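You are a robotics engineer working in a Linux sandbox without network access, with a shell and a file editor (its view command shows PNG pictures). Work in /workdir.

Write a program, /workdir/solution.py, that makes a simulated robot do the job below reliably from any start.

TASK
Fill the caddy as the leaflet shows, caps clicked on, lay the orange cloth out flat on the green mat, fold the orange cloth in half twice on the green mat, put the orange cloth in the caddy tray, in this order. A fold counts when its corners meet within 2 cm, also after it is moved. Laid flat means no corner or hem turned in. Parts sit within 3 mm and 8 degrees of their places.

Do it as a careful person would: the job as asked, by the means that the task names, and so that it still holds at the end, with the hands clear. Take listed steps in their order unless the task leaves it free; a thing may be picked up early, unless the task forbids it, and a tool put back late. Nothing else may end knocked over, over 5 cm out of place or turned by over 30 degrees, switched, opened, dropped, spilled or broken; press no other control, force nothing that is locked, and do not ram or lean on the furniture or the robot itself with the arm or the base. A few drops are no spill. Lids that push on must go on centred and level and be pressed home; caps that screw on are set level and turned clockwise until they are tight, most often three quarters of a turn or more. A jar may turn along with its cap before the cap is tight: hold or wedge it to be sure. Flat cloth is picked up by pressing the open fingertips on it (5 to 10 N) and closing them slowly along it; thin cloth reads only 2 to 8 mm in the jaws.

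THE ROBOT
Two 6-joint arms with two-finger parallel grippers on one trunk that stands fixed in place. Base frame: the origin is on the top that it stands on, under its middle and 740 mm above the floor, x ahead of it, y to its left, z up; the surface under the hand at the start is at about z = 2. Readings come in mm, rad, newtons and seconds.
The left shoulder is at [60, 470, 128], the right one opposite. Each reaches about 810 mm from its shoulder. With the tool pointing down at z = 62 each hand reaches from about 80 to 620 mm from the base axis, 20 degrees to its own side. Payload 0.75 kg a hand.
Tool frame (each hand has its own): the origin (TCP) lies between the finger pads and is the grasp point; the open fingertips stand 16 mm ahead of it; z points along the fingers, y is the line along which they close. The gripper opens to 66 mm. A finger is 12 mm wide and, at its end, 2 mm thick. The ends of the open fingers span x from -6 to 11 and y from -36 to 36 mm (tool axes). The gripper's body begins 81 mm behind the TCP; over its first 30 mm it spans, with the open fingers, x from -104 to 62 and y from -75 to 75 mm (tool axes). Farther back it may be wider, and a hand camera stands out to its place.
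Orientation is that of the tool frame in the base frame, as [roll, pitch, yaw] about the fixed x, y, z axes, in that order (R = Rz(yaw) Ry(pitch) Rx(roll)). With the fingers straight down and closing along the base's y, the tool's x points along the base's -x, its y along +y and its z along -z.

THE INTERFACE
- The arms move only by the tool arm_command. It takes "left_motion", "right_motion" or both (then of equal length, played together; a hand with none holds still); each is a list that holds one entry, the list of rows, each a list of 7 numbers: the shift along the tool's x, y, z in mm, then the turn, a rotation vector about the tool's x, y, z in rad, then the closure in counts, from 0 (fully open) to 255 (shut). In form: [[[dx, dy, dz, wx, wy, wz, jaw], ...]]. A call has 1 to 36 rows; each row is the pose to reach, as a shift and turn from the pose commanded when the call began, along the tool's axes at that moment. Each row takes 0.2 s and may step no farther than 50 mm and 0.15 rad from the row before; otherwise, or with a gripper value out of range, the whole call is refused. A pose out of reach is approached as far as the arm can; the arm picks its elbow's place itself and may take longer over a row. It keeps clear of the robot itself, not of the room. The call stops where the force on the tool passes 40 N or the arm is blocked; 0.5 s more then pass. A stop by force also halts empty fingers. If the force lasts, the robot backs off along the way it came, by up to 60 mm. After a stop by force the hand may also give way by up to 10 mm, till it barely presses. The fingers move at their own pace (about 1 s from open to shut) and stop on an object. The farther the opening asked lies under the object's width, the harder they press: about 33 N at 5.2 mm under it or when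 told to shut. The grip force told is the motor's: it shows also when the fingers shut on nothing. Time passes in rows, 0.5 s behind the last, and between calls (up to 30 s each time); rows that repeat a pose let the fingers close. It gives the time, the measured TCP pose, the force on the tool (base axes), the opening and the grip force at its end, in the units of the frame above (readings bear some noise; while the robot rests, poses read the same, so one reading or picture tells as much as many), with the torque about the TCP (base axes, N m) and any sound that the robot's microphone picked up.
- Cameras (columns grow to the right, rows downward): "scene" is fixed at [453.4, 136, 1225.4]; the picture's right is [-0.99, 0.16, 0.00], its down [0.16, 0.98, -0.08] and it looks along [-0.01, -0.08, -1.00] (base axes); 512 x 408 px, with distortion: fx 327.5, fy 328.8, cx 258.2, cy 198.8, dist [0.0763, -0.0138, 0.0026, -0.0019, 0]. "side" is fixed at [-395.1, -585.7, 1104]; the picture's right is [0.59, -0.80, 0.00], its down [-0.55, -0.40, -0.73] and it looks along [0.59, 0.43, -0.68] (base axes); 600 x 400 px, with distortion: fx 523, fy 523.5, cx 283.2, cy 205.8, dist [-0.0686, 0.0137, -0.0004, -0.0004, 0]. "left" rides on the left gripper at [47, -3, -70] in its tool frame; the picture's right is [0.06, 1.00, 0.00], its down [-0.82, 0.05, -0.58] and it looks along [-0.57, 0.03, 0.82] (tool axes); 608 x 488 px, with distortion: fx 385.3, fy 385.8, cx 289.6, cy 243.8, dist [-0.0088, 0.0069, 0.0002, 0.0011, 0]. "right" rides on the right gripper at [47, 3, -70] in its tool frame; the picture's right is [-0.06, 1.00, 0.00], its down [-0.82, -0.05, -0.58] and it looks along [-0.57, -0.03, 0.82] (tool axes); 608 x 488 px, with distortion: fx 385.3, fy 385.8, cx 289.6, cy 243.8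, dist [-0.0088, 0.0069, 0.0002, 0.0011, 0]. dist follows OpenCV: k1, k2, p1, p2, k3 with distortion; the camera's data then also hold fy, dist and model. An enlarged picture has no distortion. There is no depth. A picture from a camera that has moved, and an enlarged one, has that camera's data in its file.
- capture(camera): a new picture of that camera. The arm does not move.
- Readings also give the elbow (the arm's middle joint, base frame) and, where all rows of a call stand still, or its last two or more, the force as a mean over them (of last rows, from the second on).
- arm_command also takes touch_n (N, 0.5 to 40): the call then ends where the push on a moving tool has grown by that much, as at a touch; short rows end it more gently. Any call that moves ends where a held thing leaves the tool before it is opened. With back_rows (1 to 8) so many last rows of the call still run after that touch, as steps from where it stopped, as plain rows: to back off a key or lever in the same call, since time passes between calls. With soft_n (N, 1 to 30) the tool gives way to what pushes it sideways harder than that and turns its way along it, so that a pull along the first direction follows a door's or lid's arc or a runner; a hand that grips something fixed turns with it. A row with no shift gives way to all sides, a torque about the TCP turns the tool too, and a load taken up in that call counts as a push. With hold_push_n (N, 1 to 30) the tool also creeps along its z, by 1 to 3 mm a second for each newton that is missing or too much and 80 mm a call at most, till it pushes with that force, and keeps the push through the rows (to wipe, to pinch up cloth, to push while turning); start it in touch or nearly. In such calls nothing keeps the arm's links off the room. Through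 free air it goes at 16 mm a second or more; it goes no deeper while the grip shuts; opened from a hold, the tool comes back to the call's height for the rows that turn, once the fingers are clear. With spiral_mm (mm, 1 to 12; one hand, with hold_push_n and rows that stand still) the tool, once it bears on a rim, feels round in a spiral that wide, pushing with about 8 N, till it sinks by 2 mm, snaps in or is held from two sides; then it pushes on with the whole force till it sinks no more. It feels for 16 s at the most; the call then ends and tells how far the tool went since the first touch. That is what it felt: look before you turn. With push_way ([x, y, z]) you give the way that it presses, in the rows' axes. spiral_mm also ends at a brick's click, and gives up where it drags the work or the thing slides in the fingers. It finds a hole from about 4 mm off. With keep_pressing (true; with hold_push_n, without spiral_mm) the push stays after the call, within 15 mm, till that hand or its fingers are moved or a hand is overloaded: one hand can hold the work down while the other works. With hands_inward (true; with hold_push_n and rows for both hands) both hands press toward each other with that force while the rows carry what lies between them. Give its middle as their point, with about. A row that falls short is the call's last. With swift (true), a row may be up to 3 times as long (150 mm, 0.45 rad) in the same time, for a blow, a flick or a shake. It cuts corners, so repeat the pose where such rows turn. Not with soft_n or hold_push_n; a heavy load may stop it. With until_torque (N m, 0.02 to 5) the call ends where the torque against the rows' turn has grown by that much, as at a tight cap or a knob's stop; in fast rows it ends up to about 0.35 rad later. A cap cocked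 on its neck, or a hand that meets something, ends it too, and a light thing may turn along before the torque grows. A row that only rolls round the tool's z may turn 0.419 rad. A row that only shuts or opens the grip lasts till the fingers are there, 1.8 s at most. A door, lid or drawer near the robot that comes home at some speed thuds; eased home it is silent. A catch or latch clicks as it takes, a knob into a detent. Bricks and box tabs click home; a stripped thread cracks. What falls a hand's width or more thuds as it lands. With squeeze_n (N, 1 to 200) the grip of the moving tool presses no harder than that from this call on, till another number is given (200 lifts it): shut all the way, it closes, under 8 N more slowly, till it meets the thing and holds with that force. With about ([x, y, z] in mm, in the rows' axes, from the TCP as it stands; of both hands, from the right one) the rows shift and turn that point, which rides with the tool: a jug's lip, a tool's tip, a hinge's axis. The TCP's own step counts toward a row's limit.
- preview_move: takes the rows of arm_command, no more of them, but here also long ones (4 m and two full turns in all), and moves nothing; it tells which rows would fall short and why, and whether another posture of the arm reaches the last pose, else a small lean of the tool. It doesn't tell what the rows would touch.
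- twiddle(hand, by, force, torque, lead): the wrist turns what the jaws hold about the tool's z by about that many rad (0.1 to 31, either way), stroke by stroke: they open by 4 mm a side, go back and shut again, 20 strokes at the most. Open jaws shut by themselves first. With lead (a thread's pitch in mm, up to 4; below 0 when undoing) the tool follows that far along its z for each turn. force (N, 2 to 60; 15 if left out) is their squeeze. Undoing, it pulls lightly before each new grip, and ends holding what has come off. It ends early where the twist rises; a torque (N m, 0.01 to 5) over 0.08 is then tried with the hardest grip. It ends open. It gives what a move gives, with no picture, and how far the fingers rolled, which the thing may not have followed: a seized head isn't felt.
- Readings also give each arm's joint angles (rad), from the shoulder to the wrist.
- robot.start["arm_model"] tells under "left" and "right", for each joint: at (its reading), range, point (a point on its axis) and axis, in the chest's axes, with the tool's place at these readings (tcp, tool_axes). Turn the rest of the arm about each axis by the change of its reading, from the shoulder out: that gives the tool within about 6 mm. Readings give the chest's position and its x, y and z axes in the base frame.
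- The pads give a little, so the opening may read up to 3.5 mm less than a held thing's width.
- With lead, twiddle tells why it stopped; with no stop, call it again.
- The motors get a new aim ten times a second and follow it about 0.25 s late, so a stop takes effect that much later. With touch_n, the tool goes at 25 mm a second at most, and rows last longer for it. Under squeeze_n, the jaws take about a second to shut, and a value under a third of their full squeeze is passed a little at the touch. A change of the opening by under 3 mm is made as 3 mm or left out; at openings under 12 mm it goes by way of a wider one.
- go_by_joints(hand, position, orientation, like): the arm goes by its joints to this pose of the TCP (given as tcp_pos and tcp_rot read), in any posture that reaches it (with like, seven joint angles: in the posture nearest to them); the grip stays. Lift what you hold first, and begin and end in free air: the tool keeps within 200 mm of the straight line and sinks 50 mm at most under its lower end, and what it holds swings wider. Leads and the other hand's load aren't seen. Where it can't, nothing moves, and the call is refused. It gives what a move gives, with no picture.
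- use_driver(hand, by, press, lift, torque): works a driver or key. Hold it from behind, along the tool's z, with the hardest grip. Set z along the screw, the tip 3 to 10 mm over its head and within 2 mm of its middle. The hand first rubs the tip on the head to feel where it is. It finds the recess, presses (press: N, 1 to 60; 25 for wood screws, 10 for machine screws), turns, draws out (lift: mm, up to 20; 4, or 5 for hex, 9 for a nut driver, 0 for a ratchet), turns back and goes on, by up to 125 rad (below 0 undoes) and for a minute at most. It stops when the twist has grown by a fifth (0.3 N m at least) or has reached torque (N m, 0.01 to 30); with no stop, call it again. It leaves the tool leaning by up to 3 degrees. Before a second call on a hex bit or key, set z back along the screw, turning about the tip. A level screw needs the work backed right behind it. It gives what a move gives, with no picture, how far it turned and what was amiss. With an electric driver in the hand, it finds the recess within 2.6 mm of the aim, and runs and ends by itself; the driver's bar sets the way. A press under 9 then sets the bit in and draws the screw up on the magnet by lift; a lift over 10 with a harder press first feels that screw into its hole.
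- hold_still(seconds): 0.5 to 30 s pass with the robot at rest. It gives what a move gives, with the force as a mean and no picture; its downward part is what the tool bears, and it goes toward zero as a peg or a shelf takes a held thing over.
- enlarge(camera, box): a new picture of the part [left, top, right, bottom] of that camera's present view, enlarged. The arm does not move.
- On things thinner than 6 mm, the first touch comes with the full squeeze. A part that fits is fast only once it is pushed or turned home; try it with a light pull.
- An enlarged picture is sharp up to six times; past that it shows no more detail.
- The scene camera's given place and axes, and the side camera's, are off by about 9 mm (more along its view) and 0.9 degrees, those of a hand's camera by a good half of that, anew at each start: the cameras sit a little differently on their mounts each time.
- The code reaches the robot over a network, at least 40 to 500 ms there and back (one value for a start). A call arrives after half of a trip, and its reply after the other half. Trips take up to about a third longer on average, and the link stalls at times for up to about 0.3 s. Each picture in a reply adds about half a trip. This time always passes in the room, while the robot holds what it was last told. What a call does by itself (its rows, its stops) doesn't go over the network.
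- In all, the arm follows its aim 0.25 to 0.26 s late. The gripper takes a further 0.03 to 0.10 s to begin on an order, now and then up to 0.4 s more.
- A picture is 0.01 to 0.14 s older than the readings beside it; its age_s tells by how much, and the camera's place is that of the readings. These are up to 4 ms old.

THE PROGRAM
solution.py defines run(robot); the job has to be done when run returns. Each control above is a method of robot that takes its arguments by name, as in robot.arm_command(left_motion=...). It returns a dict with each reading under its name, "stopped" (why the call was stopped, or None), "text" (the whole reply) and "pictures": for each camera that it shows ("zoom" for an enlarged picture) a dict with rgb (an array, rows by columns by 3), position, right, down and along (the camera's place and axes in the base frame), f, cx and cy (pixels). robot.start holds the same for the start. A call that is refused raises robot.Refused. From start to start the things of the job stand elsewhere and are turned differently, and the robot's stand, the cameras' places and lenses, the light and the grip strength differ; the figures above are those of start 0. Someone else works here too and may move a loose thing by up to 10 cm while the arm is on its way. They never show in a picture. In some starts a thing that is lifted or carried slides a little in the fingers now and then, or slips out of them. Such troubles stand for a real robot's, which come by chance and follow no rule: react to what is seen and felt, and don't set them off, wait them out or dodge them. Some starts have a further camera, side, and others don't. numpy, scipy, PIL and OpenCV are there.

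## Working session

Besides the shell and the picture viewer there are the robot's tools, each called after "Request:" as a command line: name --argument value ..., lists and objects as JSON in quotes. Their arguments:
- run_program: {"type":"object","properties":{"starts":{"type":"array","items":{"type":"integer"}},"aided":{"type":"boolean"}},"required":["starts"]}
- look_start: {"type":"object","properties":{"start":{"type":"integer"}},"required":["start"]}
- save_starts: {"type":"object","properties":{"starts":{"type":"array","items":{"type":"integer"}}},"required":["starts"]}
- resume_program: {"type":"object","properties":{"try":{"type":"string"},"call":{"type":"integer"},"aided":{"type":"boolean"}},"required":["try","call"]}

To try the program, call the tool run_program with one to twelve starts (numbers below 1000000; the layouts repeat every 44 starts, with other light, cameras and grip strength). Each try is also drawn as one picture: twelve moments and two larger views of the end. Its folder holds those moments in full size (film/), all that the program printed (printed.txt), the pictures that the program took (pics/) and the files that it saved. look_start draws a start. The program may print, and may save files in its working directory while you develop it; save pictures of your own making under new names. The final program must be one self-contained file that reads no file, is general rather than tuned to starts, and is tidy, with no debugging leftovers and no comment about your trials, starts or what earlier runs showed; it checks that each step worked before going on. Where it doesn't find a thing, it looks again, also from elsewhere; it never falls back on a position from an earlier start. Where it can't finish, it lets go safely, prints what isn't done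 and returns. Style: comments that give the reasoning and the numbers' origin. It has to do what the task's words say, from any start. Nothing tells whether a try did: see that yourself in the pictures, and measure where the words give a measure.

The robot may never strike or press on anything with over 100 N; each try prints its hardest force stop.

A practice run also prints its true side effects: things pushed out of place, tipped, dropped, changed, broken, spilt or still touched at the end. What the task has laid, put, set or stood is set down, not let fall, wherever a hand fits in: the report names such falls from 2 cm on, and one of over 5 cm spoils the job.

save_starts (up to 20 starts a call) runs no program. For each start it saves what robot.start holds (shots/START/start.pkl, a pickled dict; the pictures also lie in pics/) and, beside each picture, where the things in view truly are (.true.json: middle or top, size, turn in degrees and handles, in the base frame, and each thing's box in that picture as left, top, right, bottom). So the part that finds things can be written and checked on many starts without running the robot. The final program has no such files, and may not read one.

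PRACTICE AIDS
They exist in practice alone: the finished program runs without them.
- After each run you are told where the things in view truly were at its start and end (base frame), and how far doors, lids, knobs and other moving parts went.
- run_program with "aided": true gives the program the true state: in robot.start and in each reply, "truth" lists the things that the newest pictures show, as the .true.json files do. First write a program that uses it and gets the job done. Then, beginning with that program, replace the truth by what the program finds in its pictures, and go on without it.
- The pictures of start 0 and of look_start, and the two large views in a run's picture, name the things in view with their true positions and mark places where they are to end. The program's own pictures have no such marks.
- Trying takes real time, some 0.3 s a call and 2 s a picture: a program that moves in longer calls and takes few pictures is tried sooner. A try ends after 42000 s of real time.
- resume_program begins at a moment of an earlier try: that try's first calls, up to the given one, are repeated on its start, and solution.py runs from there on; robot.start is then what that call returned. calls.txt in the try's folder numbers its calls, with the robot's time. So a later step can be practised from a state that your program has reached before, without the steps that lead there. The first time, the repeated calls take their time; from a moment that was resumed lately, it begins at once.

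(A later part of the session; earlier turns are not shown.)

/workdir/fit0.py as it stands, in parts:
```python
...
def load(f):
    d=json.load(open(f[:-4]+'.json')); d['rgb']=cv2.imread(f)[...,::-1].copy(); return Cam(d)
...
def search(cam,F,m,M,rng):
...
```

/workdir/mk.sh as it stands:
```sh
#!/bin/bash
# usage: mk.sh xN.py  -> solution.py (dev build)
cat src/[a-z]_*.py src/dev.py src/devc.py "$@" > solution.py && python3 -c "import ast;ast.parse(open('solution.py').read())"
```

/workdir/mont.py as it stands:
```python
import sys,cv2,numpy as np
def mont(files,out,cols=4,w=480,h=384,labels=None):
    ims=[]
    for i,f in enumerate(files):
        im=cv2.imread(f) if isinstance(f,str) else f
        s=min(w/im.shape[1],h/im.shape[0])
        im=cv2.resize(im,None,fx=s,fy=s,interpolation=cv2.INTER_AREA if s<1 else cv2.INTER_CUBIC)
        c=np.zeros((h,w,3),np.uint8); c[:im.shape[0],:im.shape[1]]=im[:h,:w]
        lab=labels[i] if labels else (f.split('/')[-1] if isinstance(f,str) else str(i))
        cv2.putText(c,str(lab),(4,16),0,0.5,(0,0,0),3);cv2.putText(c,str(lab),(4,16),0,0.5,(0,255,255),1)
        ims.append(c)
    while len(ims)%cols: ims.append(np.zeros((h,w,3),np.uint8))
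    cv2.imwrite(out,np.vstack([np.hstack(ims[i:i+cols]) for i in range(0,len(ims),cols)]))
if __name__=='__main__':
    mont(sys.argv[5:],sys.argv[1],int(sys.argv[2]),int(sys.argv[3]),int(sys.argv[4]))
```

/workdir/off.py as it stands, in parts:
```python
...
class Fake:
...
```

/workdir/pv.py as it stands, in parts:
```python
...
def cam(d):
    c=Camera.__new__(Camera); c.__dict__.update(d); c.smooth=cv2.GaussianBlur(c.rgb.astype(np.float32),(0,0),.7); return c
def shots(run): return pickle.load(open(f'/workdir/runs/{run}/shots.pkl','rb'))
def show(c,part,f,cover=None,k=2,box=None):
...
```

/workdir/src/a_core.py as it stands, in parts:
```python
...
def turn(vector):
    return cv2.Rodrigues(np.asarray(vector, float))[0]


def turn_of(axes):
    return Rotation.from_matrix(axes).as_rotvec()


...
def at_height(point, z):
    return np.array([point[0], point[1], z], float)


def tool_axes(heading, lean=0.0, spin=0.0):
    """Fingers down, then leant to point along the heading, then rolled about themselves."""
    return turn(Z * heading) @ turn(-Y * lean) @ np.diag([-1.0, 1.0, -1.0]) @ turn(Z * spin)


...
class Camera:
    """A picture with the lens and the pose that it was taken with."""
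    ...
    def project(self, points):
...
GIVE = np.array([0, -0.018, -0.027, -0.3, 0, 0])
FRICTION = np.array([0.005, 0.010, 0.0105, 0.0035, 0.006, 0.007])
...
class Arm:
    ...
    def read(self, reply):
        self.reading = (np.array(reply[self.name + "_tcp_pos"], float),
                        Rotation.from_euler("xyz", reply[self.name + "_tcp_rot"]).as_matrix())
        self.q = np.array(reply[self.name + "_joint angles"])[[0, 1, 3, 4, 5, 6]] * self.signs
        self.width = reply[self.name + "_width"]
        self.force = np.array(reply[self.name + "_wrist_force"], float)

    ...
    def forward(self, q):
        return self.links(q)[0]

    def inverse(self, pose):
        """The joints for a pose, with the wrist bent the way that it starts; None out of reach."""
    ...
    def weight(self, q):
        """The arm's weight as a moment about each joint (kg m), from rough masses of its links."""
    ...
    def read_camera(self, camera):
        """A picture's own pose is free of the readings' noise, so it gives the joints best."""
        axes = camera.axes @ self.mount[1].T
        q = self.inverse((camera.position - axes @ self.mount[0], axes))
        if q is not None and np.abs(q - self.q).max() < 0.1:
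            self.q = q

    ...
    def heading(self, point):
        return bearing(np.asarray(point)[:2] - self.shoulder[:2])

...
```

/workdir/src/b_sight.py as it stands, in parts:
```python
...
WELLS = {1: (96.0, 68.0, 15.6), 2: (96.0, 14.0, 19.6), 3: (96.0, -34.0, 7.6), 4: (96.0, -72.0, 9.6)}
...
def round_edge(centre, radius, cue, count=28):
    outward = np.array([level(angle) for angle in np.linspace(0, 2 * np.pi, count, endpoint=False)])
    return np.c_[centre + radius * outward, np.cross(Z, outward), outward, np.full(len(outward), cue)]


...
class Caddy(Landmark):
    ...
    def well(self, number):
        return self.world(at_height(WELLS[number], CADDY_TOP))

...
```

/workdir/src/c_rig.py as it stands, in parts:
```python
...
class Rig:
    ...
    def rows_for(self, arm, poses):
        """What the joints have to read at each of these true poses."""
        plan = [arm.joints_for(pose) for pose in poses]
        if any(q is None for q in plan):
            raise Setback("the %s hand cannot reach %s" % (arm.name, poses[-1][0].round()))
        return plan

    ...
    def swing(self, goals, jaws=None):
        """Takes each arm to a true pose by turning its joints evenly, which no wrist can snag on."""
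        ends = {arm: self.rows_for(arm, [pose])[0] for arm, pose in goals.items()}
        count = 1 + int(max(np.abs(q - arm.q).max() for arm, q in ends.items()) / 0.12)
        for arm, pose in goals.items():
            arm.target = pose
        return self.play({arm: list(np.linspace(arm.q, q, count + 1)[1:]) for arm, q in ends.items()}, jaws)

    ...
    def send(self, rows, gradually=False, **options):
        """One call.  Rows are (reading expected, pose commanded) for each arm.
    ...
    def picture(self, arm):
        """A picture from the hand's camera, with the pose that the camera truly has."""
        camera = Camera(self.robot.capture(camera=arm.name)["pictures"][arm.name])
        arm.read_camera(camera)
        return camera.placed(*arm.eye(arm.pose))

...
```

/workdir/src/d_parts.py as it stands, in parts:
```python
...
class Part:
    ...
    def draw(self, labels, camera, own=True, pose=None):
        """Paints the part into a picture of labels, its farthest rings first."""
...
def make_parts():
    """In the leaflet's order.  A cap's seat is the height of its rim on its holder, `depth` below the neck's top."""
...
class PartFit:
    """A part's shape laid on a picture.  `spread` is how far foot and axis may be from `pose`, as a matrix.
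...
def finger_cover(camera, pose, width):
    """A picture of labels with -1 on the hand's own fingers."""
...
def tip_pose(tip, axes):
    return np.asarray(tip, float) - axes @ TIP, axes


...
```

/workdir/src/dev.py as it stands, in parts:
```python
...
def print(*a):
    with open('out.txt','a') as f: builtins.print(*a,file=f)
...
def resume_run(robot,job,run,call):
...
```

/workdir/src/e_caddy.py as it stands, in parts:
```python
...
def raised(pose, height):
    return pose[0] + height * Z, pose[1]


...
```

Request:
run_program --starts '[0,4,16,29]' --aided true

```text
start 0: the program ran to its end; ended at 224 s after 177 calls; force stops 0; side effects: none; picture: runs/032_start0/film.png
truly, at the start (base frame, mm): screen spray middle [521.0, 206.0, 45.0], turned 75.0 degrees; putty pot middle [591.0, 72.0, 22.0], turned -143.0 degrees; red dust brush middle [535.0, 291.0, 39.0], turned -65.0 degrees; yellow swab tube middle [617.0, 315.0, 35.0], turned 80.0 degrees; teal spray cap middle [651.0, 364.0, 13.0], turned 139.0 degrees; purple pot cap middle [592.0, 159.0, 5.0], turned -45.0 degrees; black tube cap middle [646.0, 234.0, 7.0], turned 14.0 degrees; orange cloth middle [360.0, -372.0, 21.0], its own corners [[334.0, -402.0, 1.0], [409.0, -458.0, 1.0], [375.0, -459.0, 14.0], [321.0, -250.0, 1.0]], 24% lying open; green mat top [374.0, -40.0, 2.0], turned -90.0 degrees; caddy tray top [306.0, 280.0, 4.0], turned -90.0 degrees; test charger middle [345.0, 795.0, 19.0], turned -90.0 degrees; yellow mended phone middle [467.0, 755.0, 77.0], turned -90.0 degrees; green mended phone middle [467.0, 675.0, 77.0], turned -90.0 degrees; blue mended phone middle [467.0, 835.0, 77.0], turned -90.0 degrees; charging lead plug middle [282.0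, 602.0, 4.0], turned 0.0 degrees; charging lead plug middle [324.0, 602.0, 4.0], turned 0.0 degrees
truly, at the end (base frame, mm): screen spray middle [432.0, 348.0, 49.0], turned 87.0 degrees; putty pot middle [433.0, 294.0, 26.0], turned -153.0 degrees; red dust brush middle [535.0, 291.0, 39.0], turned -65.0 degrees; yellow swab tube middle [433.0, 208.0, 39.0], turned 60.0 degrees; teal spray cap middle [432.0, 348.0, 85.0], turned 178.0 degrees; purple pot cap middle [592.0, 159.0, 5.0], turned -45.0 degrees; black tube cap middle [646.0, 234.0, 7.0], turned 14.0 degrees; orange cloth middle [360.0, -372.0, 21.0], its own corners [[334.0, -402.0, 1.0], [409.0, -458.0, 1.0], [375.0, -459.0, 14.0], [321.0, -250.0, 1.0]], 24% lying open; green mat top [374.0, -40.0, 2.0], turned -90.0 degrees; caddy tray top [306.0, 280.0, 4.0], turned -90.0 degrees; care caddy middle [337.0, 280.0, 12.0], turned -90.0 degrees; white charging lead middle [381.0, 494.0, 2.0]; white charging lead middle [303.0, 494.0, 2.0]; black mended phone middle [467.0, 595.0, 77.0], turned -90.0 degrees; white charging lead middle [225.0, 494.0, 2.0]; charging lead plug middle [402.0, 602.0, 4.0], turned 0.0 degrees

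start 4: the program ran to its end; ended at 184 s after 111 calls; force stops 0; side effects: ck pot is still touched; picture: runs/032_start4/film.png
truly, at the start (base frame, mm): screen spray middle [591.0, 235.0, 45.0], turned 178.0 degrees; putty pot middle [669.0, 275.0, 22.0], turned -3.0 degrees; red dust brush middle [560.0, 317.0, 39.0], turned -81.0 degrees; yellow swab tube middle [461.0, 411.0, 35.0], turned 150.0 degrees; teal spray cap middle [656.0, -19.0, 13.0], turned -50.0 degrees; purple pot cap middle [680.0, 442.0, 5.0], turned -62.0 degrees; black tube cap middle [689.0, 157.0, 7.0], turned 75.0 degrees; orange cloth middle [283.0, -396.0, 15.0], its own corners [[262.0, -416.0, 1.0], [351.0, -465.0, 1.0], [293.0, -464.0, 33.0], [276.0, -298.0, 1.0]], 21% lying open; green mat top [374.0, -40.0, 2.0], turned -90.0 degrees; caddy tray top [306.0, 280.0, 4.0], turned -90.0 degrees; yellow mended phone middle [467.0, 755.0, 77.0], turned -90.0 degrees; green mended phone middle [467.0, 675.0, 77.0], turned -90.0 degrees; test charger middle [345.0, 795.0, 19.0], turned -90.0 degrees; blue mended phone middle [467.0, 835.0, 77.0], turned -90.0 degrees; black mended phone middle [467.0, 595.0, 77.0], turned -90.0 degrees; charging lead plug middle [324.0, 602.0, 4.0], turned 0.0 degrees
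truly, at the end (base frame, mm): screen spray middle [433.0, 347.0, 49.0], turned -175.0 degrees; putty pot middle [289.0, 387.0, 342.0], turned -65.0 degrees; red dust brush middle [560.0, 317.0, 39.0], turned -81.0 degrees; yellow swab tube middle [461.0, 411.0, 35.0], turned 150.0 degrees; teal spray cap middle [656.0, -19.0, 13.0], turned -50.0 degrees; purple pot cap middle [680.0, 442.0, 5.0], turned -62.0 degrees; black tube cap middle [689.0, 157.0, 7.0], turned 75.0 degrees; orange cloth middle [283.0, -396.0, 15.0], its own corners [[262.0, -416.0, 1.0], [351.0, -465.0, 1.0], [293.0, -464.0, 33.0], [276.0, -298.0, 1.0]], 21% lying open; green mat top [374.0, -40.0, 2.0], turned -90.0 degrees; caddy tray top [306.0, 280.0, 4.0], turned -90.0 degrees; care caddy middle [337.0, 280.0, 12.0], turned -90.0 degrees; white charging lead middle [303.0, 494.0, 2.0]; white charging lead middle [225.0, 494.0, 2.0]; white charging lead middle [381.0, 494.0, 2.0]; black mended phone middle [467.0, 595.0, 77.0], turned -90.0 degrees; caddy leaflet middle [646.0, -285.0, 133.0], turned -90.0 degrees

start 16: the program ran to its end; ended at 373 s after 279 calls; force stops 0; side effects: none; picture: runs/032_start16/film.png
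truly, at the start (base frame, mm): screen spray middle [448.0, 431.0, 45.0], turned 86.0 degrees; putty pot middle [663.0, 89.0, 22.0], turned 98.0 degrees; red dust brush middle [613.0, 228.0, 39.0], turned -67.0 degrees; yellow swab tube middle [588.0, 101.0, 35.0], turned -71.0 degrees; teal spray cap middle [518.0, 399.0, 13.0], turned 5.0 degrees; purple pot cap middle [534.0, 261.0, 5.0], turned 170.0 degrees; black tube cap middle [702.0, 144.0, 7.0], turned -6.0 degrees; orange cloth middle [346.0, -385.0, 18.0], its own corners [[315.0, -386.0, 1.0], [342.0, -494.0, 1.0], [292.0, -417.0, 37.0], [409.0, -309.0, 1.0]], 23% lying open; green mat top [374.0, -40.0, 2.0], turned -90.0 degrees; caddy tray top [306.0, 280.0, 4.0], turned -90.0 degrees; care caddy middle [337.0, 280.0, 12.0], turned -90.0 degrees; white charging lead middle [303.0, 494.0, 2.0]; white charging lead middle [225.0, 494.0, 2.0]; white charging lead middle [381.0, 494.0, 2.0]; caddy leaflet middle [642.0, -276.0, 133.0], turned -92.0 degrees
truly, at the end (base frame, mm): screen spray middle [422.0, 352.0, 49.0], turned 76.0 degrees; putty pot middle [421.0, 298.0, 26.0], turned 63.0 degrees; red dust brush middle [613.0, 228.0, 39.0], turned -67.0 degrees; yellow swab tube middle [423.0, 213.0, 39.0], turned -71.0 degrees; teal spray cap middle [422.0, 352.0, 85.0], turned -1.0 degrees; purple pot cap middle [421.0, 298.0, 45.0], turned 149.0 degrees; black tube cap middle [434.0, 118.0, 9.0], turned -11.0 degrees; orange cloth middle [346.0, -385.0, 18.0], its own corners [[315.0, -386.0, 1.0], [342.0, -494.0, 1.0], [292.0, -417.0, 37.0], [409.0, -309.0, 1.0]], 23% lying open; green mat top [374.0, -40.0, 2.0], turned -90.0 degrees; caddy tray top [295.0, 284.0, 4.0], turned -90.0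 degrees; care caddy middle [326.0, 284.0, 12.0], turned -90.0 degrees; white charging lead middle [381.0, 494.0, 2.0]; caddy leaflet middle [642.0, -276.0, 133.0], turned -92.0 degrees; white charging lead middle [303.0, 494.0, 2.0]

start 29: the program ran to its end; ended at 382 s after 293 calls; force stops 0; side effects: ck swab cap is still touched; picture: runs/032_start29/film.png
truly, at the start (base frame, mm): screen spray middle [554.0, 343.0, 45.0], turned -24.0 degrees; putty pot middle [561.0, 200.0, 22.0], turned 46.0 degrees; red dust brush middle [641.0, 221.0, 39.0], turned -122.0 degrees; yellow swab tube middle [607.0, 331.0, 35.0], turned -126.0 degrees; teal spray cap middle [536.0, 421.0, 13.0], turned 81.0 degrees; purple pot cap middle [691.0, 248.0, 5.0], turned -107.0 degrees; black tube cap middle [680.0, 28.0, 7.0], turned 172.0 degrees; orange cloth middle [306.0, -405.0, 24.0], its own corners [[266.0, -430.0, 1.0], [336.0, -493.0, 1.0], [286.0, -484.0, 23.0], [306.0, -311.0, 5.0]], 18% lying open; green mat top [374.0, -40.0, 2.0], turned -90.0 degrees; caddy tray top [306.0, 280.0, 4.0], turned -90.0 degrees; test charger middle [345.0, 795.0, 19.0], turned -90.0 degrees; yellow mended phone middle [467.0, 755.0, 77.0], turned -90.0 degrees; green mended phone middle [467.0, 675.0, 77.0], turned -90.0 degrees; blue mended phone middle [467.0, 835.0, 77.0], turned -90.0 degrees; charging lead plug middle [282.0, 602.0, 4.0], turned 0.0 degrees; charging lead plug middle [324.0, 602.0, 4.0], turned 0.0 degrees
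truly, at the end (base frame, mm): screen spray middle [425.0, 352.0, 49.0], turned -23.0 degrees; putty pot middle [425.0, 299.0, 26.0], turned 120.0 degrees; red dust brush middle [642.0, 221.0, 39.0], turned -123.0 degrees; yellow swab tube middle [426.0, 212.0, 39.0], turned -147.0 degrees; teal spray cap middle [425.0, 352.0, 85.0], turned 66.0 degrees; purple pot cap middle [425.0, 299.0, 45.0], turned -146.0 degrees; black tube cap middle [578.0, 98.0, 127.0], turned 172.0 degrees; orange cloth middle [306.0, -405.0, 24.0], its own corners [[266.0, -430.0, 1.0], [336.0, -493.0, 1.0], [286.0, -484.0, 23.0], [306.0, -311.0, 5.0]], 18% lying open; green mat top [374.0, -40.0, 2.0], turned -90.0 degrees; caddy tray top [298.0, 283.0, 4.0], turned -90.0 degrees; care caddy middle [329.0, 284.0, 12.0], turned -90.0 degrees; caddy leaflet middle [646.0, -285.0, 133.0], turned -90.0 degrees
```

```bash
cd /workdir && sed -n '/found/,$p' runs/032_start0/out.txt | cut -c1-150 | sed 's/  */ /g;s/t=[0-9.]* //' | grep -v "load" | head -70; for s in 4 16 29; do echo == $s; tail -n 3 runs/032_start$s/out.txt | cut -c1-200; done
```

```text
#39 found None [('spr', 0.4), ('put', 1.6), ('swa', 1.0), ('tea', 0.9), ('pur', 0.3), ('bla', 0.6), ('bru', 0.8)]
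#39 T=56.5 PICK SPRAY [514.4 207.8 -0. ] lean 0.00 head -0.52 gap 36.8
 #42 spot spray moved [-0.37 0.04 -0. ] vs true [-0. 0.2 -0. ] 0 242 0.77
 #45 spot spray moved [-0.02 0.26 0.49] vs true [-0.1 0.5 0.4] 0 297 0.90
 #47 spot spray moved [-0.15 -0.13 -0.02] vs true [-0.2 0.3 0.4] 0 293 0.90
 #49 spot spray moved [ 0.2 0.2 -0.07] vs true [-0. 0.5 0.4] 0 300 0.92
#54 T=74.5 PUT SPRAY None lean 0.00 head -0.31 gap 17.3
 #57 well spray [-0.23 -0.02 0. ]
 #60 hover spray [ 0.52 -0.15 2.39] F [ 1.4 -0.8 2.4]
 #62 hover spray [0.13 0.79 2.41] F [1.3 0.3 0.9]
 #64 hover spray [ 0.51 -0.78 2.71] F [1.1 0.4 1.6]
 #66 hover spray [0.11 1.25 2.39] F [ 1. -0.1 2.9]
 #68 peck spray [-0.12 0.44 -4.47] F [0.2 0.3 1.6]
 #69 in spray [-0.59 -0.29 -0.28] F [-0.1 0.4 6.5]
#71 T=95.1 PICK PUTTY POT [584.9 73.1 -0.2] lean 0.45 head -0.65 gap 45.1
 #74 spot putty pot moved [-0.17 0.67 2.02] vs true [0.7 0.2 0.8] 0 378 0.92
 #76 spot putty pot moved [ 0.17 -0.09 0.47] vs true [0.9 0.1 0.8] 0 354 0.84
 #78 spot putty pot moved [0.01 0.16 0.47] vs true [0.9 0.2 0.8] 0 370 0.88
#88 T=117.3 PICK PUTTY POT [429.3 121.6 2. ] lean 0.00 head -0.76 gap 38.6
 #91 spot putty pot moved [-0.37 0.23 0.32] vs true [-0.1 0.1 -0.7] 0 375 0.94
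 #94 spot putty pot moved [ 0.21 -0.14 0.72] vs true [ 0.1 -0. 0. ] 0 388 0.92
 #96 spot putty pot moved [ 0.04 -0. -0.14] vs true [ 0.2 -0. -0.1] 0 387 0.93
#99 T=129.8 PUT PUTTY POT None lean 0.00 head -0.84 gap 7.5
 #102 well putty pot [ 0.18 -0.23 0. ]
 #105 hover putty pot [ 0.08 -0.14 2.37] F [1.4 0.2 2.6]
 #107 peck putty pot [ 0.16 0.09 -3.51] F [-0.2 -0.2 2.4]
 #108 in putty pot [-0.67 -0.87 0.15] F [ 0.6 -0.2 11. ]
#110 T=143.2 PICK SWAB TUBE [610.8 317.3 -0. ] lean 0.10 head -0.27 gap 29.0
 #113 spot swab tube moved [ 0.09 -0.25 -1.55] vs true [ 0.6 0.5 -1.6] 0 150 0.60
 #116 spot swab tube moved [-0.07 -0.07 0.34] vs true [ 0.6 0.5 -1.2] 0 151 0.51
#119 T=153.9 PUT SWAB TUBE None lean 0.10 head -0.62 gap 16.4
 #122 well swab tube [0.03 0.18 0. ]
 #125 hover swab tube [1.83 1. 4.98] F [0.4 0.4 2.7]
 #127 hover swab tube [ 0.07 -0.34 3.56] F [0.2 0.4 2.4]
 #129 hover swab tube [-0.4 0.28 1.27] F [0.4 2. 1.4]
 #131 hover swab tube [ 0.56 -0.15 3.12] F [0.9 0.2 2.1]
 #133 peck swab tube [ 0.27 -0.03 -3.44] F [1. 0.4 2.2]
 #134 in swab tube [-0.63 -0.64 -1.09] F [0.6 0.1 1.9]
#136 T=174.3 PICK TEAL CAP [644.2 366.2 -0. ] lean 0.20 head -0.96 gap 20.3
 #139 spot teal cap moved [ 0.56 -0.38 -0.21] vs true [ 0.5 0.3 -0.7] 0 143 0.95
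 #142 spot teal cap moved [-0.46 0.39 0.76] vs true [0. 0.7 0. ] 0 113 0.72
 #144 spot teal cap moved [-0.08 -0.24 -0.12] vs true [-0.1 0.5 -0.1] 0 106 0.68
 #146 spot teal cap moved [0.08 0.01 0.2 ] vs true [0. 0.5 0.1] 0 106 0.66
#151 T=191.7 PUT TEAL CAP None lean 0.20 head -0.32 gap 34.7
 #154 spot spray moved [ 0.12 0.19 -0.14] vs true [-0.1 1.1 -0.1] 0 31 0.44
 #157 sight left n=70 share=0.97 tip moved [-0.6 -0.1 0.8] rot 0.11
#157 T=199.7 PUT TEAL CAP None lean 0.20 head -0.31 gap 34.7
 #160 spot spray moved [-0.37 -0.12 -0.55] vs true [-0.1 1. -0.5] 0 73 0.54
 #163 hover teal cap [-0.03 -0.92 3.15] F [1.1 0.7 1.7]
 #165 hover teal cap [ 0.56 -0.09 2.93] F [2. 0.3 2.8]
 #167 hover teal cap [-0.34 -0.34 3. ] F [ 0.6 -0.1 2.6]
 #169 hover teal cap [-0.07 0.44 2.47] F [1.3 0.3 2.9]
 #171 peck teal cap [ 1.93 -0.34 1.79] F [ 1.2 -0.6 12.7]
 #173 hover teal cap [ 0.15 -0.07 2.22] F [1.4 0.5 3.4]
 #175 peck teal cap [-0.21 0.11 -4.59] F [-0.5 0.5 1.7]
 #176 SOUND snap
 #176 press teal cap 18 snap [-1.1 0.7 1. ] true [ 1. 1. 67.5] 1 1 F [ 4. -1.4 22. ]
 #176 in teal cap [-1.14 0.72 1.04] F [ 4. -1.4 22. ]
#177 setback teal cap a move was stopped: out of reach
Traceback (most recent call last):
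 File "solution.py", line 1889, in dev_run
 try: job(rig)
 ~~~^^^^^
 File "solution.py", line 1933, in job
 B.fill(); B.find_caddy(); print('END',rig.caddy.place,[(p.name[:3],(tpart(p)[0]-p.foot).round().tolist(),tpart(p)[1]) for p in B.parts])
 ~~~~~~^^
 File "solution.py", line 1564, in fill
 way = self.pick(part)
 File "solution.py", line 1405, in pick
 raise Trouble("the hand cannot get at the " + part.name)
== 4
    raise Setback("the %s does not go into its place" % part.name)
<run_path>.Setback: the putty pot does not go into its place

== 16
    raise Trouble("the %s could not be put in" % part.name)
<run_path>.Trouble: the black cap could not be put in

== 29
    raise Trouble("there is no free spot to stand the %s on" % part.name)
<run_path>.Trouble: there is no free spot to stand the black cap on
```

```bash
cd /workdir && cat > cl.py <<'E'
# compact caddy log: python3 cl.py RUN [starts] [-v]
import sys,re,glob
for d in sorted(glob.glob(f'runs/{sys.argv[1]}_start*'),key=lambda d:int(d.split('start')[1])):
    if len(sys.argv)>2 and sys.argv[2]!='all' and d.split('start')[1] not in sys.argv[2].split(','): continue
    out=[]; line=''; sh=lambda v:','.join(f'{float(x):.1f}'.replace('0.','.') if abs(float(x))<1 else f'{float(x):.1f}' for x in v.split())
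    for l in open(d+'/out.txt'):
        l=l.strip(); v=re.findall(r'\[([-0-9. e+]+)\]',l); n=(re.match(r'#(\d+)',l) or [0,''])[1]
        if ' PICK ' in l or ' PUT ' in l:
            m=re.search(r'(PICK|PUT) (\w{3}).*lean (\S+)',l)
            if m[1]=='PICK': out.append(line); line=f'#{n} {m[2]} {m[3]}'
            else: line+=f' PUT#{n}'
        elif ' hover ' in l: line+=f' h{sh(v[0])}' if '-v' in sys.argv else ' h%.1f'%sum(float(x)**2 for x in v[0].split()[:2])**.5
        elif ' peck ' in l: line+=f' P[{sh(v[0])}]'
        elif ' press ' in l: line+=' pr'+('S' if 'snap' in l else '')+f'[{sh(v[0])}|{sh(v[1]) if len(v)>2 else ""}]'
        elif ' well ' in l: line+=f' w[{sh(v[0])[:-3] if v else None}]'
        elif ' spot ' in l:
            if 'PUT' in line or float(l.split()[-1])<.5: line+=f' s[{sh(v[0])}]'+l.split()[-2]+'/'+l.split()[-1][1:]
        elif ' load ' in l:
            mv=[float(x) for x in v[0].split()]; ti=[float(x) for x in v[1].split()]
            if max(map(abs,mv))>.7 or max(map(abs,ti))>1.5: line+=f' L[{sh(v[0])}|{sh(v[1])}]'
        elif re.search('setback|TEXT|SOUND (?!snap)|Trouble:|Setback:|Error|^END|refound',l): line+=' <'+re.sub(r't=\S+ ','',l)[:150]+'>'
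        elif ' found ' in l: line+=' found'+str([x for x in eval(l[l.index('['):].replace('nan','-1')) if x[1] is None or x[1]>3] or '')
    print('==',d[5:]); print('\n'.join(out+[line]).strip())
E
python3 cl.py 032 4,16,29
```

```text
== 032_start4
found
#39 SPR 0.15 L[-.4,.2,-1.0|.3,-.1] PUT#54 w[-.1,.1] h0.5 h0.8 h0.7 h2.1 P[.4,-1.4,-4.5]
#71 PUT 0.40 s[.2,-.2,1.2]380/.90 s[.0,-.2,.1]365/.87 s[-.1,.0,.1]356/.86 s[-.0,-.0,-.2]359/.87 L[-.8,.1,-.9|.0,-.1] PUT#85 w[None] PUT#93 w[None] PUT#102 w[None] <#111 setback putty pot the putty pot does not go into its place> <<run_path>.Setback: the putty pot does not go into its place>
== 032_start16
found
#39 SPR 0.00 L[-.8,.2,-.9|.2,.0] PUT#50 w[-.0,.4] h1.7 h0.5 h0.6 h0.1 P[-.1,.2,-2.9]
#67 PUT 0.83 s[-.2,1.5,1.2]308/.81 s[-.3,.1,.2]244/.65 s[.2,.2,-.1]251/.66 s[-.4,-.2,.2]272/.69 L[1.5,.2,-.0|-.5,-.3]
#86 PUT 0.00 s[-.3,2.2,-.4]386/.92 s[.2,-.1,1.0]392/.96 s[.1,-.1,.0]388/.94 s[-.1,.0,.1]385/.93 L[-2.6,.4,-2.7|.8,-.3] PUT#99 w[.4,-.0] h0.5 h0.6 h0.1 P[.1,-.2,-3.7]
#114 SWA 0.40 PUT#127 w[.1,-.1] h0.9 h1.1 h0.6 h0.9 P[-.3,.5,-3.7]
#144 TEA 0.00 PUT#155 s[-.4,.0,-.5]185/.60 h1.0 h0.6 h0.7 h0.6 P[1.7,-1.0,1.3] h1.5 h0.9 h0.2 P[-.4,-.1,-3.9] prS[-1.2,.4,-.0|.0,.0,67.5]
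#181 PUR 0.00 L[-.4,.2,-.4|2.2,.1] PUT#192 s[-.6,-.3,-.0]141/.99 h0.5 h0.8 h0.4 h0.8 P[.9,-1.0,-1.4] L[.4,-.1,.0|-3.0,.0] h0.8 h0.6 h0.3 h0.7 P[.1,-.5,-3.9] pr[-.2,-.1,.1|.0,.0,37.1] prS[.6,-.2,-3.5|.0,.0,36.1]
#221 BLA 0.70 L[1.2,.2,-.0|.1,-.0]
#243 BLA 0.00 s[.0,.0,.0]0/.00 <#250 setback black cap the black cap is not where it was> found[('bla', 5.2)]
#254 BLA 0.00 s[-1.0,-1.7,.1]30/.30 <#258 setback black cap the black cap is not where it was> found[('bla', 4.8)]
#262 BLA 0.00 s[1.4,-.8,-.1]23/.24 <#266 setback black cap the black cap is not where it was> found
#272 BLA 0.00 s[.0,.0,.0]0/.00 <#279 setback black cap the black cap is not where it was> <<run_path>.Trouble: the black cap could not be put in>Traceback (most recent call last):
  File "/workdir/cl.py", line 17, in <module>
    if 'PUT' in line or float(l.split()[-1])<.5: line+=f' s[{sh(v[0])}]'+l.split()[-2]+'/'+l.split()[-1][1:]
                        ~~~~~^^^^^^^^^^^^^^^
ValueError: could not convert string to float: 'part.name)'
```

```bash
cd /workdir && sed -i "s/        elif ' spot ' in l:/        elif ' spot ' in l and n:/; s/if 'PUT' in line or float/if 'PUT#' in line or float/" cl.py && python3 cl.py 032 29 && cat > pq.py <<'E'
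# view logged shots: python3 pq.py RUN_start n,n,... 
from pv import *
ims=[]
for a in sys.argv[1:]:
  run,ns=a.split(':')
  for x in shots(run):
    if str(x['n']) in ns.split(',') and not (x['tag']=='load' and any(y['n']==x['n'] and y['tag']!='load' for y in shots(run))):
        c=cam(x['cam']); P={p.name:p for p in make_parts()}; p=P[x['part']]; im=np.clip(c.rgb[...,::-1]*1.25,0,255).astype(np.uint8).copy()
        if x['tag']=='spot':
            cv=finger_cover(c,x['pose'],x['width'])
            if x['load']: P[x['load']].draw(cv,c,False,(x['pose'][0]+x['pose'][1]@x['hold'][0],x['pose'][1]@x['hold'][1]))
            f=PartFit(c,p,(x['guess'][p.name],Z),np.diag([3,3,.6,.004,.004,0]),cv); im=show(c,p,f,cv,1)
        if x['tag']=='well':
            for u in c.project(round_edge(Caddy(x['caddy']).well(p.well),WELLS[p.well][2],0,30)[:,:3]): cv2.circle(im,tuple(u.round().astype(int).tolist()),1,(0,255,255),-1)
        im=im[:330,90:520].copy(); cv2.putText(im,f"{run[4:]} {x['n']} {x['tag']}",(5,320),0,.6,(0,255,255),2); ims.append(im)
mont(ims,'v/m.png',min(4,len(ims)),430,330)
E
python3 pq.py 032_start4:88,96 032_start16:246,248,257,265,195 032_start0:154
```

```text
== 032_start29
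found[('put', 3.3)]
#39 SPR 0.00 L[-1.6,.2,-.5|.5,.1] PUT#54 w[.2,-.1] h0.8 h0.6 h1.0 h0.7 P[.2,-.4,-3.5]
#71 PUT 0.10 L[-.2,.2,-1.7|-.0,.1] PUT#80 w[-.3,-.1] h2.0 h1.8 h1.7 h1.3 P[-.2,-.4,-2.8]
#97 SWA 0.10 L[.6,.1,-1.1|-.0,.1] PUT#110 L[.7,-.2,-1.1|-.3,.2] w[2.0,-1.4] h2.1 h0.3 P[-.3,-.5,-4.0]
#123 TEA 0.00 L[-.5,.1,-1.9|2.0,-.1] PUT#138 L[.3,-.2,-1.0|1.8,-.2] s[.2,-.9,.1]187/.58 L[-.0,-.0,-.6|1.6,-.2] h4.1 h0.5 h0.7 h1.2 P[1.9,-.8,.0] L[1.6,-.1,-1.1|-5.4,-.2] h1.0 h2.2 h0.3 P[1.2,-.3,-.4] L[.8,.1,.3|-7.2,-1.0] h2.4 h1.0 h0.9 h0.5 P[1.8,-1.0,1.6] h1.3 h2.4 h0.7 h1.9 P[1.3,-1.4,.8] h0.7 h0.8 h0.8 h0.3 P[-.3,-.4,-4.5] prS[-2.3,1.2,-3.8|-.0,1.0,68.5]
#194 PUR 0.65 s[2.2,1.5,-.1]14/.45 s[.0,.0,.0]0/.00 <#203 setback purple cap the purple cap is not where it was> found
#217 PUR 0.65 L[.8,.1,.3|-.0,-.1]
#240 PUR 0.00 L[1.6,.1,-1.2|.2,-.3] PUT#255 s[-.7,-.9,.4]131/.92 h0.3 P[.1,.1,-1.7] h1.4 h2.4 h0.7 h1.4 P[1.3,.3,-4.2] pr[1.0,.8,-1.7|.0,.0,37.1] prS[-3.0,4.0,-17.3|.0,.0,36.1]
#278 BLA 0.93 L[-.0,.2,-.1|-2.3,-.1] <<run_path>.Trouble: there is no free spot to stand the black cap on>
```

View /workdir/v/m.png

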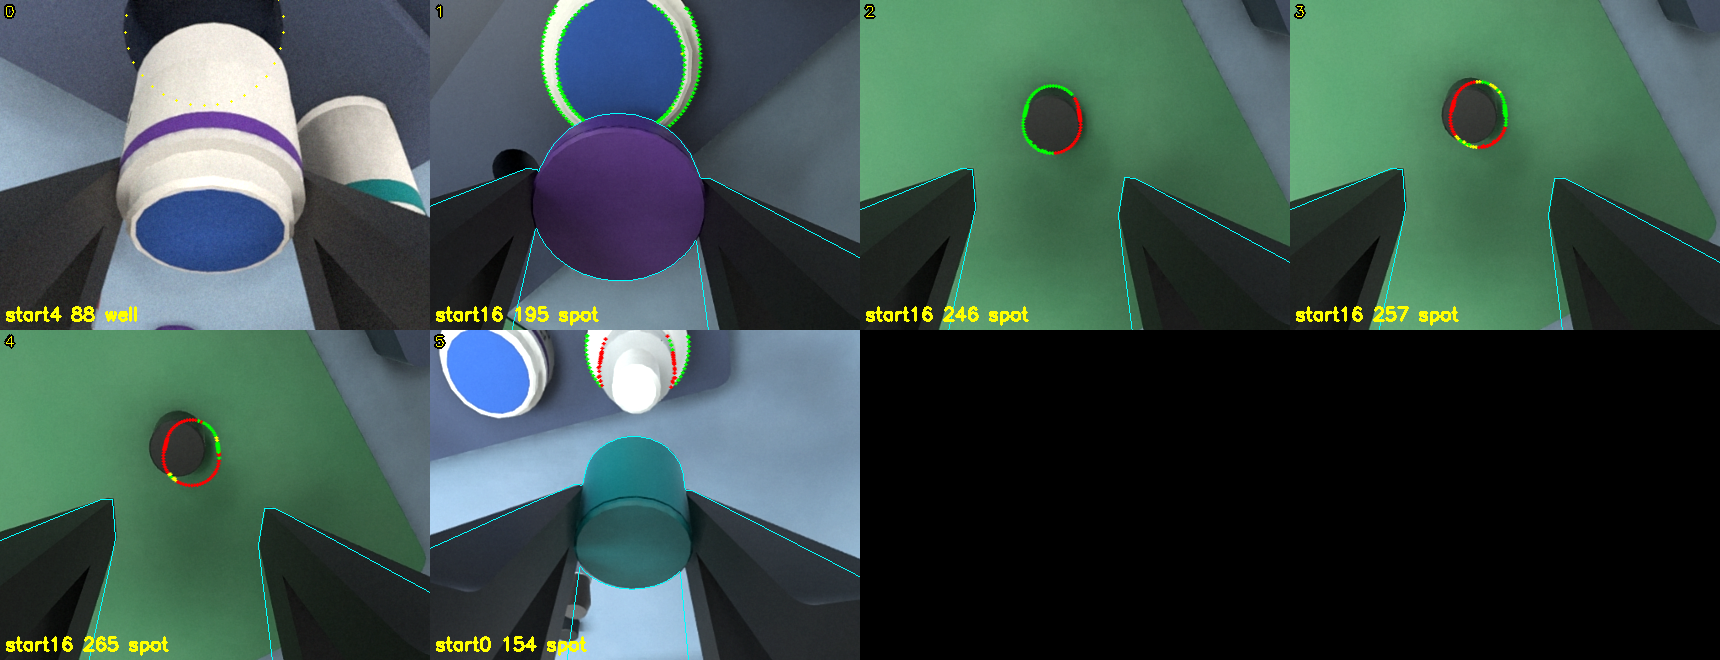

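```bash
cd /workdir && cat > an1.py <<'E'
from off import *
np.set_printoptions(precision=1)
run=sys.argv[1]; lo,hi=map(int,sys.argv[2:4]); F=Fake('runs/'+run); a=Arm('left',F.start); aim=None; pics={n:f for n,cam,call,f,last,l in F.shots() if cam=='left'}
for n,l in enumerate(F.log,1):
    if l['call']=='go_by_joints' and l['kw']['hand']=='left': aim=(np.array(l['kw']['position']),Rotation.from_euler('xyz',l['kw']['orientation']).as_matrix())
    if l['call']=='arm_command' and 'left_motion' in l['kw'] and aim:
        R=np.array(l['kw']['left_motion'][0]); Q=np.array([a.inverse((aim[0]+aim[1]@r[:3],aim[1]@turn(r[3:6]))) for r in R]); aim=(aim[0]+aim[1]@R[-1,:3],aim[1]@turn(R[-1,3:6]))
    if 'left_width' in l: a.read(l); rq=a.q
    if n in pics and lo<=n<=hi:
        d=json.load(open(pics[n][:-4]+'.json')); d['rgb']=np.zeros((3,3,3)); a.read_camera(Camera(d))
        if n==lo: q0=a.q
        print(n,'q',(a.q-q0)*1e3,'cmd-q',(Q[-1]-a.q)*1e3,'back',(Q[0]-Q[-1])*1e3,d.get('age_s'))
E
python3 an1.py 032_start0 60 68; python3 an1.py 032_start29 86 94;  python3 an1.py 032_start29 144 170; python3 -c "
import pickle
print([x['n'] for x in pickle.load(open('/workdir/runs/032_start16/shots.pkl','rb')) if x['tag']=='spot' and x['n']>240],[x['n'] for x in pickle.load(open('/workdir/runs/032_start29/shots.pkl','rb')) if x['tag']=='spot' and 190<x['n']<205])"
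```

```text
60 q [0. 0. 0. 0. 0. 0.] cmd-q [-4.6 -5.4 -3.4 -0.5 -0.5  0.1] back [ 10.9 -31.8 -29.3   6.5  31.4   6.1] 0.035
62 q [ 1.1 -0.   0.1  1.6  2.6  5. ] cmd-q [-7.1 -4.  -5.7  0.2  2.1 -3.7] back [ 12.3 -33.2 -26.9   4.2  26.    4.8] 0.03
64 q [-6.   4.8 -8.   7.6  9.5 -2.8] cmd-q [-2.6 -7.5 -0.1 -4.9 -2.2  0.2] back [ 14.8 -34.6 -24.6   3.5  23.5   8.6] 0.025
66 q [ 3.5 -0.2  0.4 -0.7  2.7  8.9] cmd-q [-7.2 -5.8 -2.9 -2.4  0.2 -7.1] back [ 10.2 -31.1 -30.2   8.7  27.8   4.8] 0.03
68 q [  1.4  10.9   9.8  -0.8 -16.6   7.2] cmd-q [-5.1 -7.8 -1.4 -2.4 -0.4 -4.2] back [ 0.  -6.9 -8.2  0.  15.  -0. ] 0.05
86 q [0. 0. 0. 0. 0. 0.] cmd-q [ -3.6 -13.4   7.    6.2  -5.7  -9.9] back [ 10.1 -37.4 -26.2  -9.4  23.8  15.1] 0.048
88 q [ -3.   -8.6  12.6   6.9 -14.8 -10.2] cmd-q [ -4.  -12.    2.4   3.    0.2  -4.1] back [ 12.8 -31.4 -32.2 -11.   29.8  17.5] 0.032
90 q [ -2.4 -14.7  19.4   6.7  -9.9  -7.1] cmd-q [-5.  -7.  -2.5  0.  -0.2 -1.4] back [ 13.2 -30.4 -33.8  -7.8  24.9  11.7] 0.053
92 q [-6.4 -9.   8.6  3.5 -3.5 -6.5] cmd-q [-2.2 -6.4  1.2  0.4 -3.9  0.6] back [ 14.2 -35.3 -28.9  -4.8  25.3   9. ] 0.04
94 q [ -6.6  -1.5  22.2   8.7 -25.7  -6.4] cmd-q [-1.9 -4.5 -2.3 -3.6 -1.1 -1.9] back [ 0.  -7.1 -7.6 -0.8 14.5  1.8] 0.051
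144 q [0. 0. 0. 0. 0. 0.] cmd-q [-1.2 -8.6 -1.4 -1.4 -1.3  1. ] back [ 20.5  -8.7 -15.9   1.7  24.5  -1.7] 0.02
146 q [ 11.5  14.5 -20.3  -4.7  31.5   4.7] cmd-q [-4.4 -3.5 -4.5 -1.9  0.9 -0.7] back [ 14.5  -8.6 -32.3   4.1  29.6  -1.2] 0.021
148 q [ 19.4  21.8 -27.2 -16.2  36.2   9.8] cmd-q [-4.  -2.1 -4.5 -4.4  3.2  2.9] back [ 12.9 -36.6 -29.2   4.1  27.5   0.6] 0.025
150 q [ 22.3  33.9 -42.7 -24.5  53.9  14.8] cmd-q [-5.3 -8.4  5.2 -0.9 -4.4  3.5] back [ 12.5 -38.  -29.1   5.4  25.1  -3.1] 0.05
152 q [ 21.2  34.9 -35.  -22.6  38.2  14.8] cmd-q [-4.2 -2.2  6.6 -2.8 -6.8  3.5] back [-0.  -5.2 -9.6 -0.  14.8 -0. ] 0.044
154 q [ 22.   23.  -34.4 -21.3  46.6  18.6] cmd-q [-5.4 -3.9  3.6 -2.4 -3.9  1.6] back [ 13.8 -32.  -35.1   1.8  31.1  -3.6] 0.051
156 q [ 19.  -28.3  55.8 -28.8 -77.8  23.7] cmd-q [-0.3 -6.1 -1.2 -1.9 -0.1  0.9] back [ 13.9 -36.8 -15.7   4.1  24.7  -1.8] 0.029
158 q [ 22.2 -37.3  52.7 -23.7 -73.9  23.6] cmd-q [-1.4 -2.5  0.4 -0.9 -4.2 -4.6] back [  8.9 -34.  -32.5   2.8  28.9   4. ] 0.04
160 q [ 21.8 -29.8  58.5 -24.1 -90.4  23.4] cmd-q [-1.  -2.5  7.4 -0.5 -7.8 -4.3] back [ 0.  -5.6 -9.6 -0.  15.1  0. ] 0.051
162 q [ 26.5 -40.9  54.7 -22.1 -82.9  21.5] cmd-q [-7.2  4.6 -0.5 -0.7 -1.4 -8.7] back [  9.9 -37.5 -34.2   1.9  33.1   4. ] 0.052
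164 q [  30.  -106.1  159.7  -43.8 -234.3   34. ] cmd-q [-5.1 -2.   4.8 -6.3 -3.7  5.4] back [  4.8  12.8 -62.1  16.7  89.5 -16.3] 0.036
166 q [  24.6 -121.8  177.9  -35.3 -258.9   27. ] cmd-q [-3.3  0.5  3.  -7.5  2.1  7.5] back [  4.  -38.4 -38.6   7.   33.4 -14.6] 0.021
168 q [  27.  -128.6  186.3  -40.3 -265.4   29.9] cmd-q [-2.7  4.3  0.3 -6.7  4.4 13. ] back [ 11.8 -40.5 -36.9   8.4  27.6 -20.2] 0.035
170 q [  26.4 -125.1  188.7  -40.  -280.9   37.4] cmd-q [-2.1  9.1 10.6 -7.  -1.   6.6] back [ 0.  -6.2 -9.6 -0.  15.6 -0.8] 0.032
[246, 249, 257, 265, 275, 278] [197, 200, 202]
```

```bash
cd /workdir && python3 - <<'E'
from off import *
F=Fake('runs/032_start0'); a=Arm('left',F.start); pics={n:f for n,cam,call,f,last,l in F.shots() if cam=='left'}
print(open(pics[60][:-4]+'.json').read()[:400].replace('\n','').replace(' ',''))
print(F.log[59]['text'][:300]); print(F.log[58]['text'][:700])
for n,l in enumerate(F.log,1):
    if 'left_width' in l: a.read(l); rq=a.q; rp=a.reading
    if n in pics and 60<=n<=68:
        d=json.load(open(pics[n][:-4]+'.json')); d['rgb']=np.zeros((3,3,3)); a.read_camera(Camera(d)); p=a.forward(a.q)
        print(n,(a.q-rq)*1e3,p[0]-rp[0],turn_of(p[1]@rp[1].T)*1e3,'fk-read',a.forward(rq)[0]-rp[0])
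E
python3 pq.py 032_start16:249,278 032_start29:197,200,202
```

```text
{"position":[387.7,356.5,143.8],"right":[0.2217,0.9752,0.0031],"down":[0.7758,-0.1784,0.6053],"along":[0.5908,-0.1317,-0.796],"f":385.3,"cx":289.6,"cy":243.8,"fy":385.8,"dist":[-0.0088,0.0069,0.0002,0.0011,0],"model":"radial","age_s":0.035}
taken
time_s: 82.2
left_tcp_pos: [436.2, 345.5, 75.6]
left_tcp_rot: [3.136, 0.037, 2.859]
left_wrist_force: [1.4, -0.8, 2.4]
left_torque: [0.03, 0.07, -0.04]
left_width: 28.3
left_finger_force: 32.9
left_joint angles: [0.323, 0.209, 0.0, 1.824, -0.009, 1.073, 0.044]
left_elbow: [174.0, 431.9, 409.0]
right_tcp_pos: [307.5, -398.7, 285.0]
right_tcp_rot: [-3.077, 0.065, -2.84]
right_wrist_force: [-0.4, 1.0, -0.5]
right_torque: [0.03, -0.06, -0.01]
right_width: 65.9
right_finger_force: 0.1
right_joint angles: [0.332, -0.361, 0.0, 1.751, -0.066, 1.691, 0.023]
right_elbow: [12.0, -485.9, 430.0]
left joints allow a turn about the tool's z of: [2.967, -2.967]
chest position: [0.1, 0.1, 128.0]
chest axes: 
60 [ 0.3 -1.1  2.2 -1.  -4.3  1.2] [0.  0.2 0.1] [-0.6 -1.9 -1.1] fk-read [-0.1  0.3  0.3]
62 [ 1.4 -1.1  2.3  0.6 -3.7  0.2] [0.3 0.4 0.3] [-0.4 -3.5 -0.7] fk-read [ 0.1 -0.2  0.4]
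64 [ 1.3 -0.2  1.2 -0.4 -3.8  1.5] [0.3 0.6 0.2] [-0.9 -2.8 -0.9] fk-read [-0.2  0.2  0.5]
66 [-0.2 -1.3  0.6  0.3 -3.6  1.1] [-0.   0.3  0. ] [-1.1 -2.8 -0.2] fk-read [-0.6  0.5 -0.3]
68 [ 1.8 -1.1  0.   0.3 -3.9  1.5] [0.6 0.2 0.3] [-0.9 -1.6 -0.7] fk-read [-0.4 -0.3 -0.2]
```

```bash
cd /workdir && ls runs/032_start0/s*.pkl runs/032_start29/s*.pkl && cat > x21.py <<'E'
def job(rig):
    rig.robot.quiet=True; arm=rig.left; f=rig.caddy.well(2); pose=tip_pose(at_height(f,60),tool_axes(arm.heading(f)-.3)); rig.swing({arm:raised(pose,40)})
    q,b=rig.rows_for(arm,[pose,raised(pose,10)]); c=(q-b)*(np.abs(q-b)>.001); sg=np.where(c>0,1,-1); base=q+GIVE*arm.weight(q)
    def go(Q):
        rig.send({arm:[(arm.forward(x),arm.forward(x)) for x in Q]})
    for name,k,mn,prof in (('slow',1,.004,[1,1,.6,.3,.1,0]),('lin4',2,.015,[1,1,1,.75,.5,.25,0]),('step',1,.008,[1,1,1,0]),('lin2',1.5,.012,[1,1,1,.5,0]),('lin10',1.5,.012,[1,1,1,*np.linspace(.9,0,10)]),('decel',2.5,.02,[1,1,1,.65,.4,.22,.1,.03,0])):
        run=sg*np.maximum(k*np.abs(c),mn); R=[]; P=[]
        for n in range(7):
            d=np.random.RandomState(n).randn(6)*.0015
            Q=[base+d-run-sg*FRICTION*1.3]*2+[base+d+sg*FRICTION*.6-s*run for s in prof[2:]] if name!='slow' else [base+d-run-sg*FRICTION]*2+[base+d+sg*FRICTION-s*run for s in prof[2:]]
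            go(Q); rig.picture(arm); R.append(arm.q-q-d); p=arm.forward(arm.q); p0=arm.forward(q+d); P.append(p[0]+p[1]@[3,0,35]-p0[0]-p0[1]@[3,0,35])
        R=np.array(R)*1e3*sg; print(name,'mean',R.mean(0),'sd',R.std(0),'mm sd',np.array2string(np.std(P,0),precision=2))
def run(robot): resume_run(robot,job,'032_start0',34)
E
./mk.sh x21.py
```

```text
runs/032_start0/s035.pkl
runs/032_start0/s177.pkl
runs/032_start0/shots.pkl
runs/032_start29/s035.pkl
runs/032_start29/s293.pkl
runs/032_start29/shots.pkl
```

```bash
cd /workdir && sed -i "s/'032_start0',34/'032_start0',35/" x21.py && ./mk.sh x21.py
```

```text
(no output)
```

Request:
resume_program --try "032_start0" --call 35

```text
start 0: the program ran to its end; ended at 155 s after 85 calls; force stops 0; side effects: none; picture: runs/033_start0/film.png
truly, at the start (base frame, mm): screen spray middle [521.0, 206.0, 45.0], turned 75.0 degrees; putty pot middle [591.0, 72.0, 22.0], turned -143.0 degrees; red dust brush middle [535.0, 291.0, 39.0], turned -65.0 degrees; yellow swab tube middle [617.0, 315.0, 35.0], turned 80.0 degrees; teal spray cap middle [651.0, 364.0, 13.0], turned 139.0 degrees; purple pot cap middle [592.0, 159.0, 5.0], turned -45.0 degrees; black tube cap middle [646.0, 234.0, 7.0], turned 14.0 degrees; orange cloth middle [360.0, -372.0, 21.0], its own corners [[334.0, -402.0, 1.0], [409.0, -458.0, 1.0], [375.0, -459.0, 14.0], [321.0, -250.0, 1.0]], 24% lying open; green mat top [374.0, -40.0, 2.0], turned -90.0 degrees; caddy tray top [306.0, 280.0, 4.0], turned -90.0 degrees; test charger middle [345.0, 795.0, 19.0], turned -90.0 degrees; yellow mended phone middle [467.0, 755.0, 77.0], turned -90.0 degrees; green mended phone middle [467.0, 675.0, 77.0], turned -90.0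 degrees; blue mended phone middle [467.0, 835.0, 77.0], turned -90.0 degrees; charging lead plug middle [282.0, 602.0, 4.0], turned 0.0 degrees; charging lead plug middle [324.0, 602.0, 4.0], turned 0.0 degrees
truly, at the end (base frame, mm): screen spray middle [521.0, 206.0, 45.0], turned 75.0 degrees; putty pot middle [591.0, 72.0, 22.0], turned -143.0 degrees; red dust brush middle [535.0, 291.0, 39.0], turned -65.0 degrees; yellow swab tube middle [617.0, 315.0, 35.0], turned 80.0 degrees; teal spray cap middle [651.0, 364.0, 13.0], turned 139.0 degrees; purple pot cap middle [592.0, 159.0, 5.0], turned -45.0 degrees; black tube cap middle [646.0, 234.0, 7.0], turned 14.0 degrees; orange cloth middle [360.0, -372.0, 21.0], its own corners [[334.0, -402.0, 1.0], [409.0, -458.0, 1.0], [375.0, -459.0, 14.0], [321.0, -250.0, 1.0]], 24% lying open; green mat top [374.0, -40.0, 2.0], turned -90.0 degrees; caddy tray top [306.0, 280.0, 4.0], turned -90.0 degrees; care caddy middle [337.0, 280.0, 12.0], turned -90.0 degrees; white charging lead middle [381.0, 494.0, 2.0]; white charging lead middle [303.0, 494.0, 2.0]; white charging lead middle [225.0, 494.0, 2.0]; black mended phone middle [467.0, 595.0, 77.0], turned -90.0 degrees; charging lead plug middle [402.0, 602.0, 4.0], turned 0.0 degrees
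```

```bash
cd /workdir && cat $(ls -d runs/* | tail -1)/out.txt
```

```text
slow mean [ 0.   0.9  3.4 -0.6  8.1  5. ] sd [1.  1.6 1.6 1.  1.7 1.4] mm sd [0.32 0.4  0.45]
lin4 mean [-2.6 -4.   0.8 -0.2  6.8 -0.3] sd [1.4 1.4 1.9 2.3 2.6 2.4] mm sd [0.22 0.31 0.23]
step mean [-2.5 -3.1 -0.4 -0.5  5.2 -1.3] sd [2.2 1.6 1.5 2.2 1.6 3.1] mm sd [0.43 0.51 0.33]
lin2 mean [-3.3 -3.1  1.5  0.3  8.5 -3. ] sd [0.7 1.2 2.1 1.  2.7 2.7] mm sd [0.21 0.29 0.32]
lin10 mean [-2.2 -0.7 -1.8 -2.8  5.1 -1.9] sd [0.9 2.  3.  1.2 2.7 2.1] mm sd [0.38 0.36 0.18]
decel mean [-1.5 -0.6 -1.1 -2.8  6.7 -0.6] sd [0.8 1.7 2.3 1.6 2.5 1.5] mm sd [0.46 0.23 0.4 ]
```

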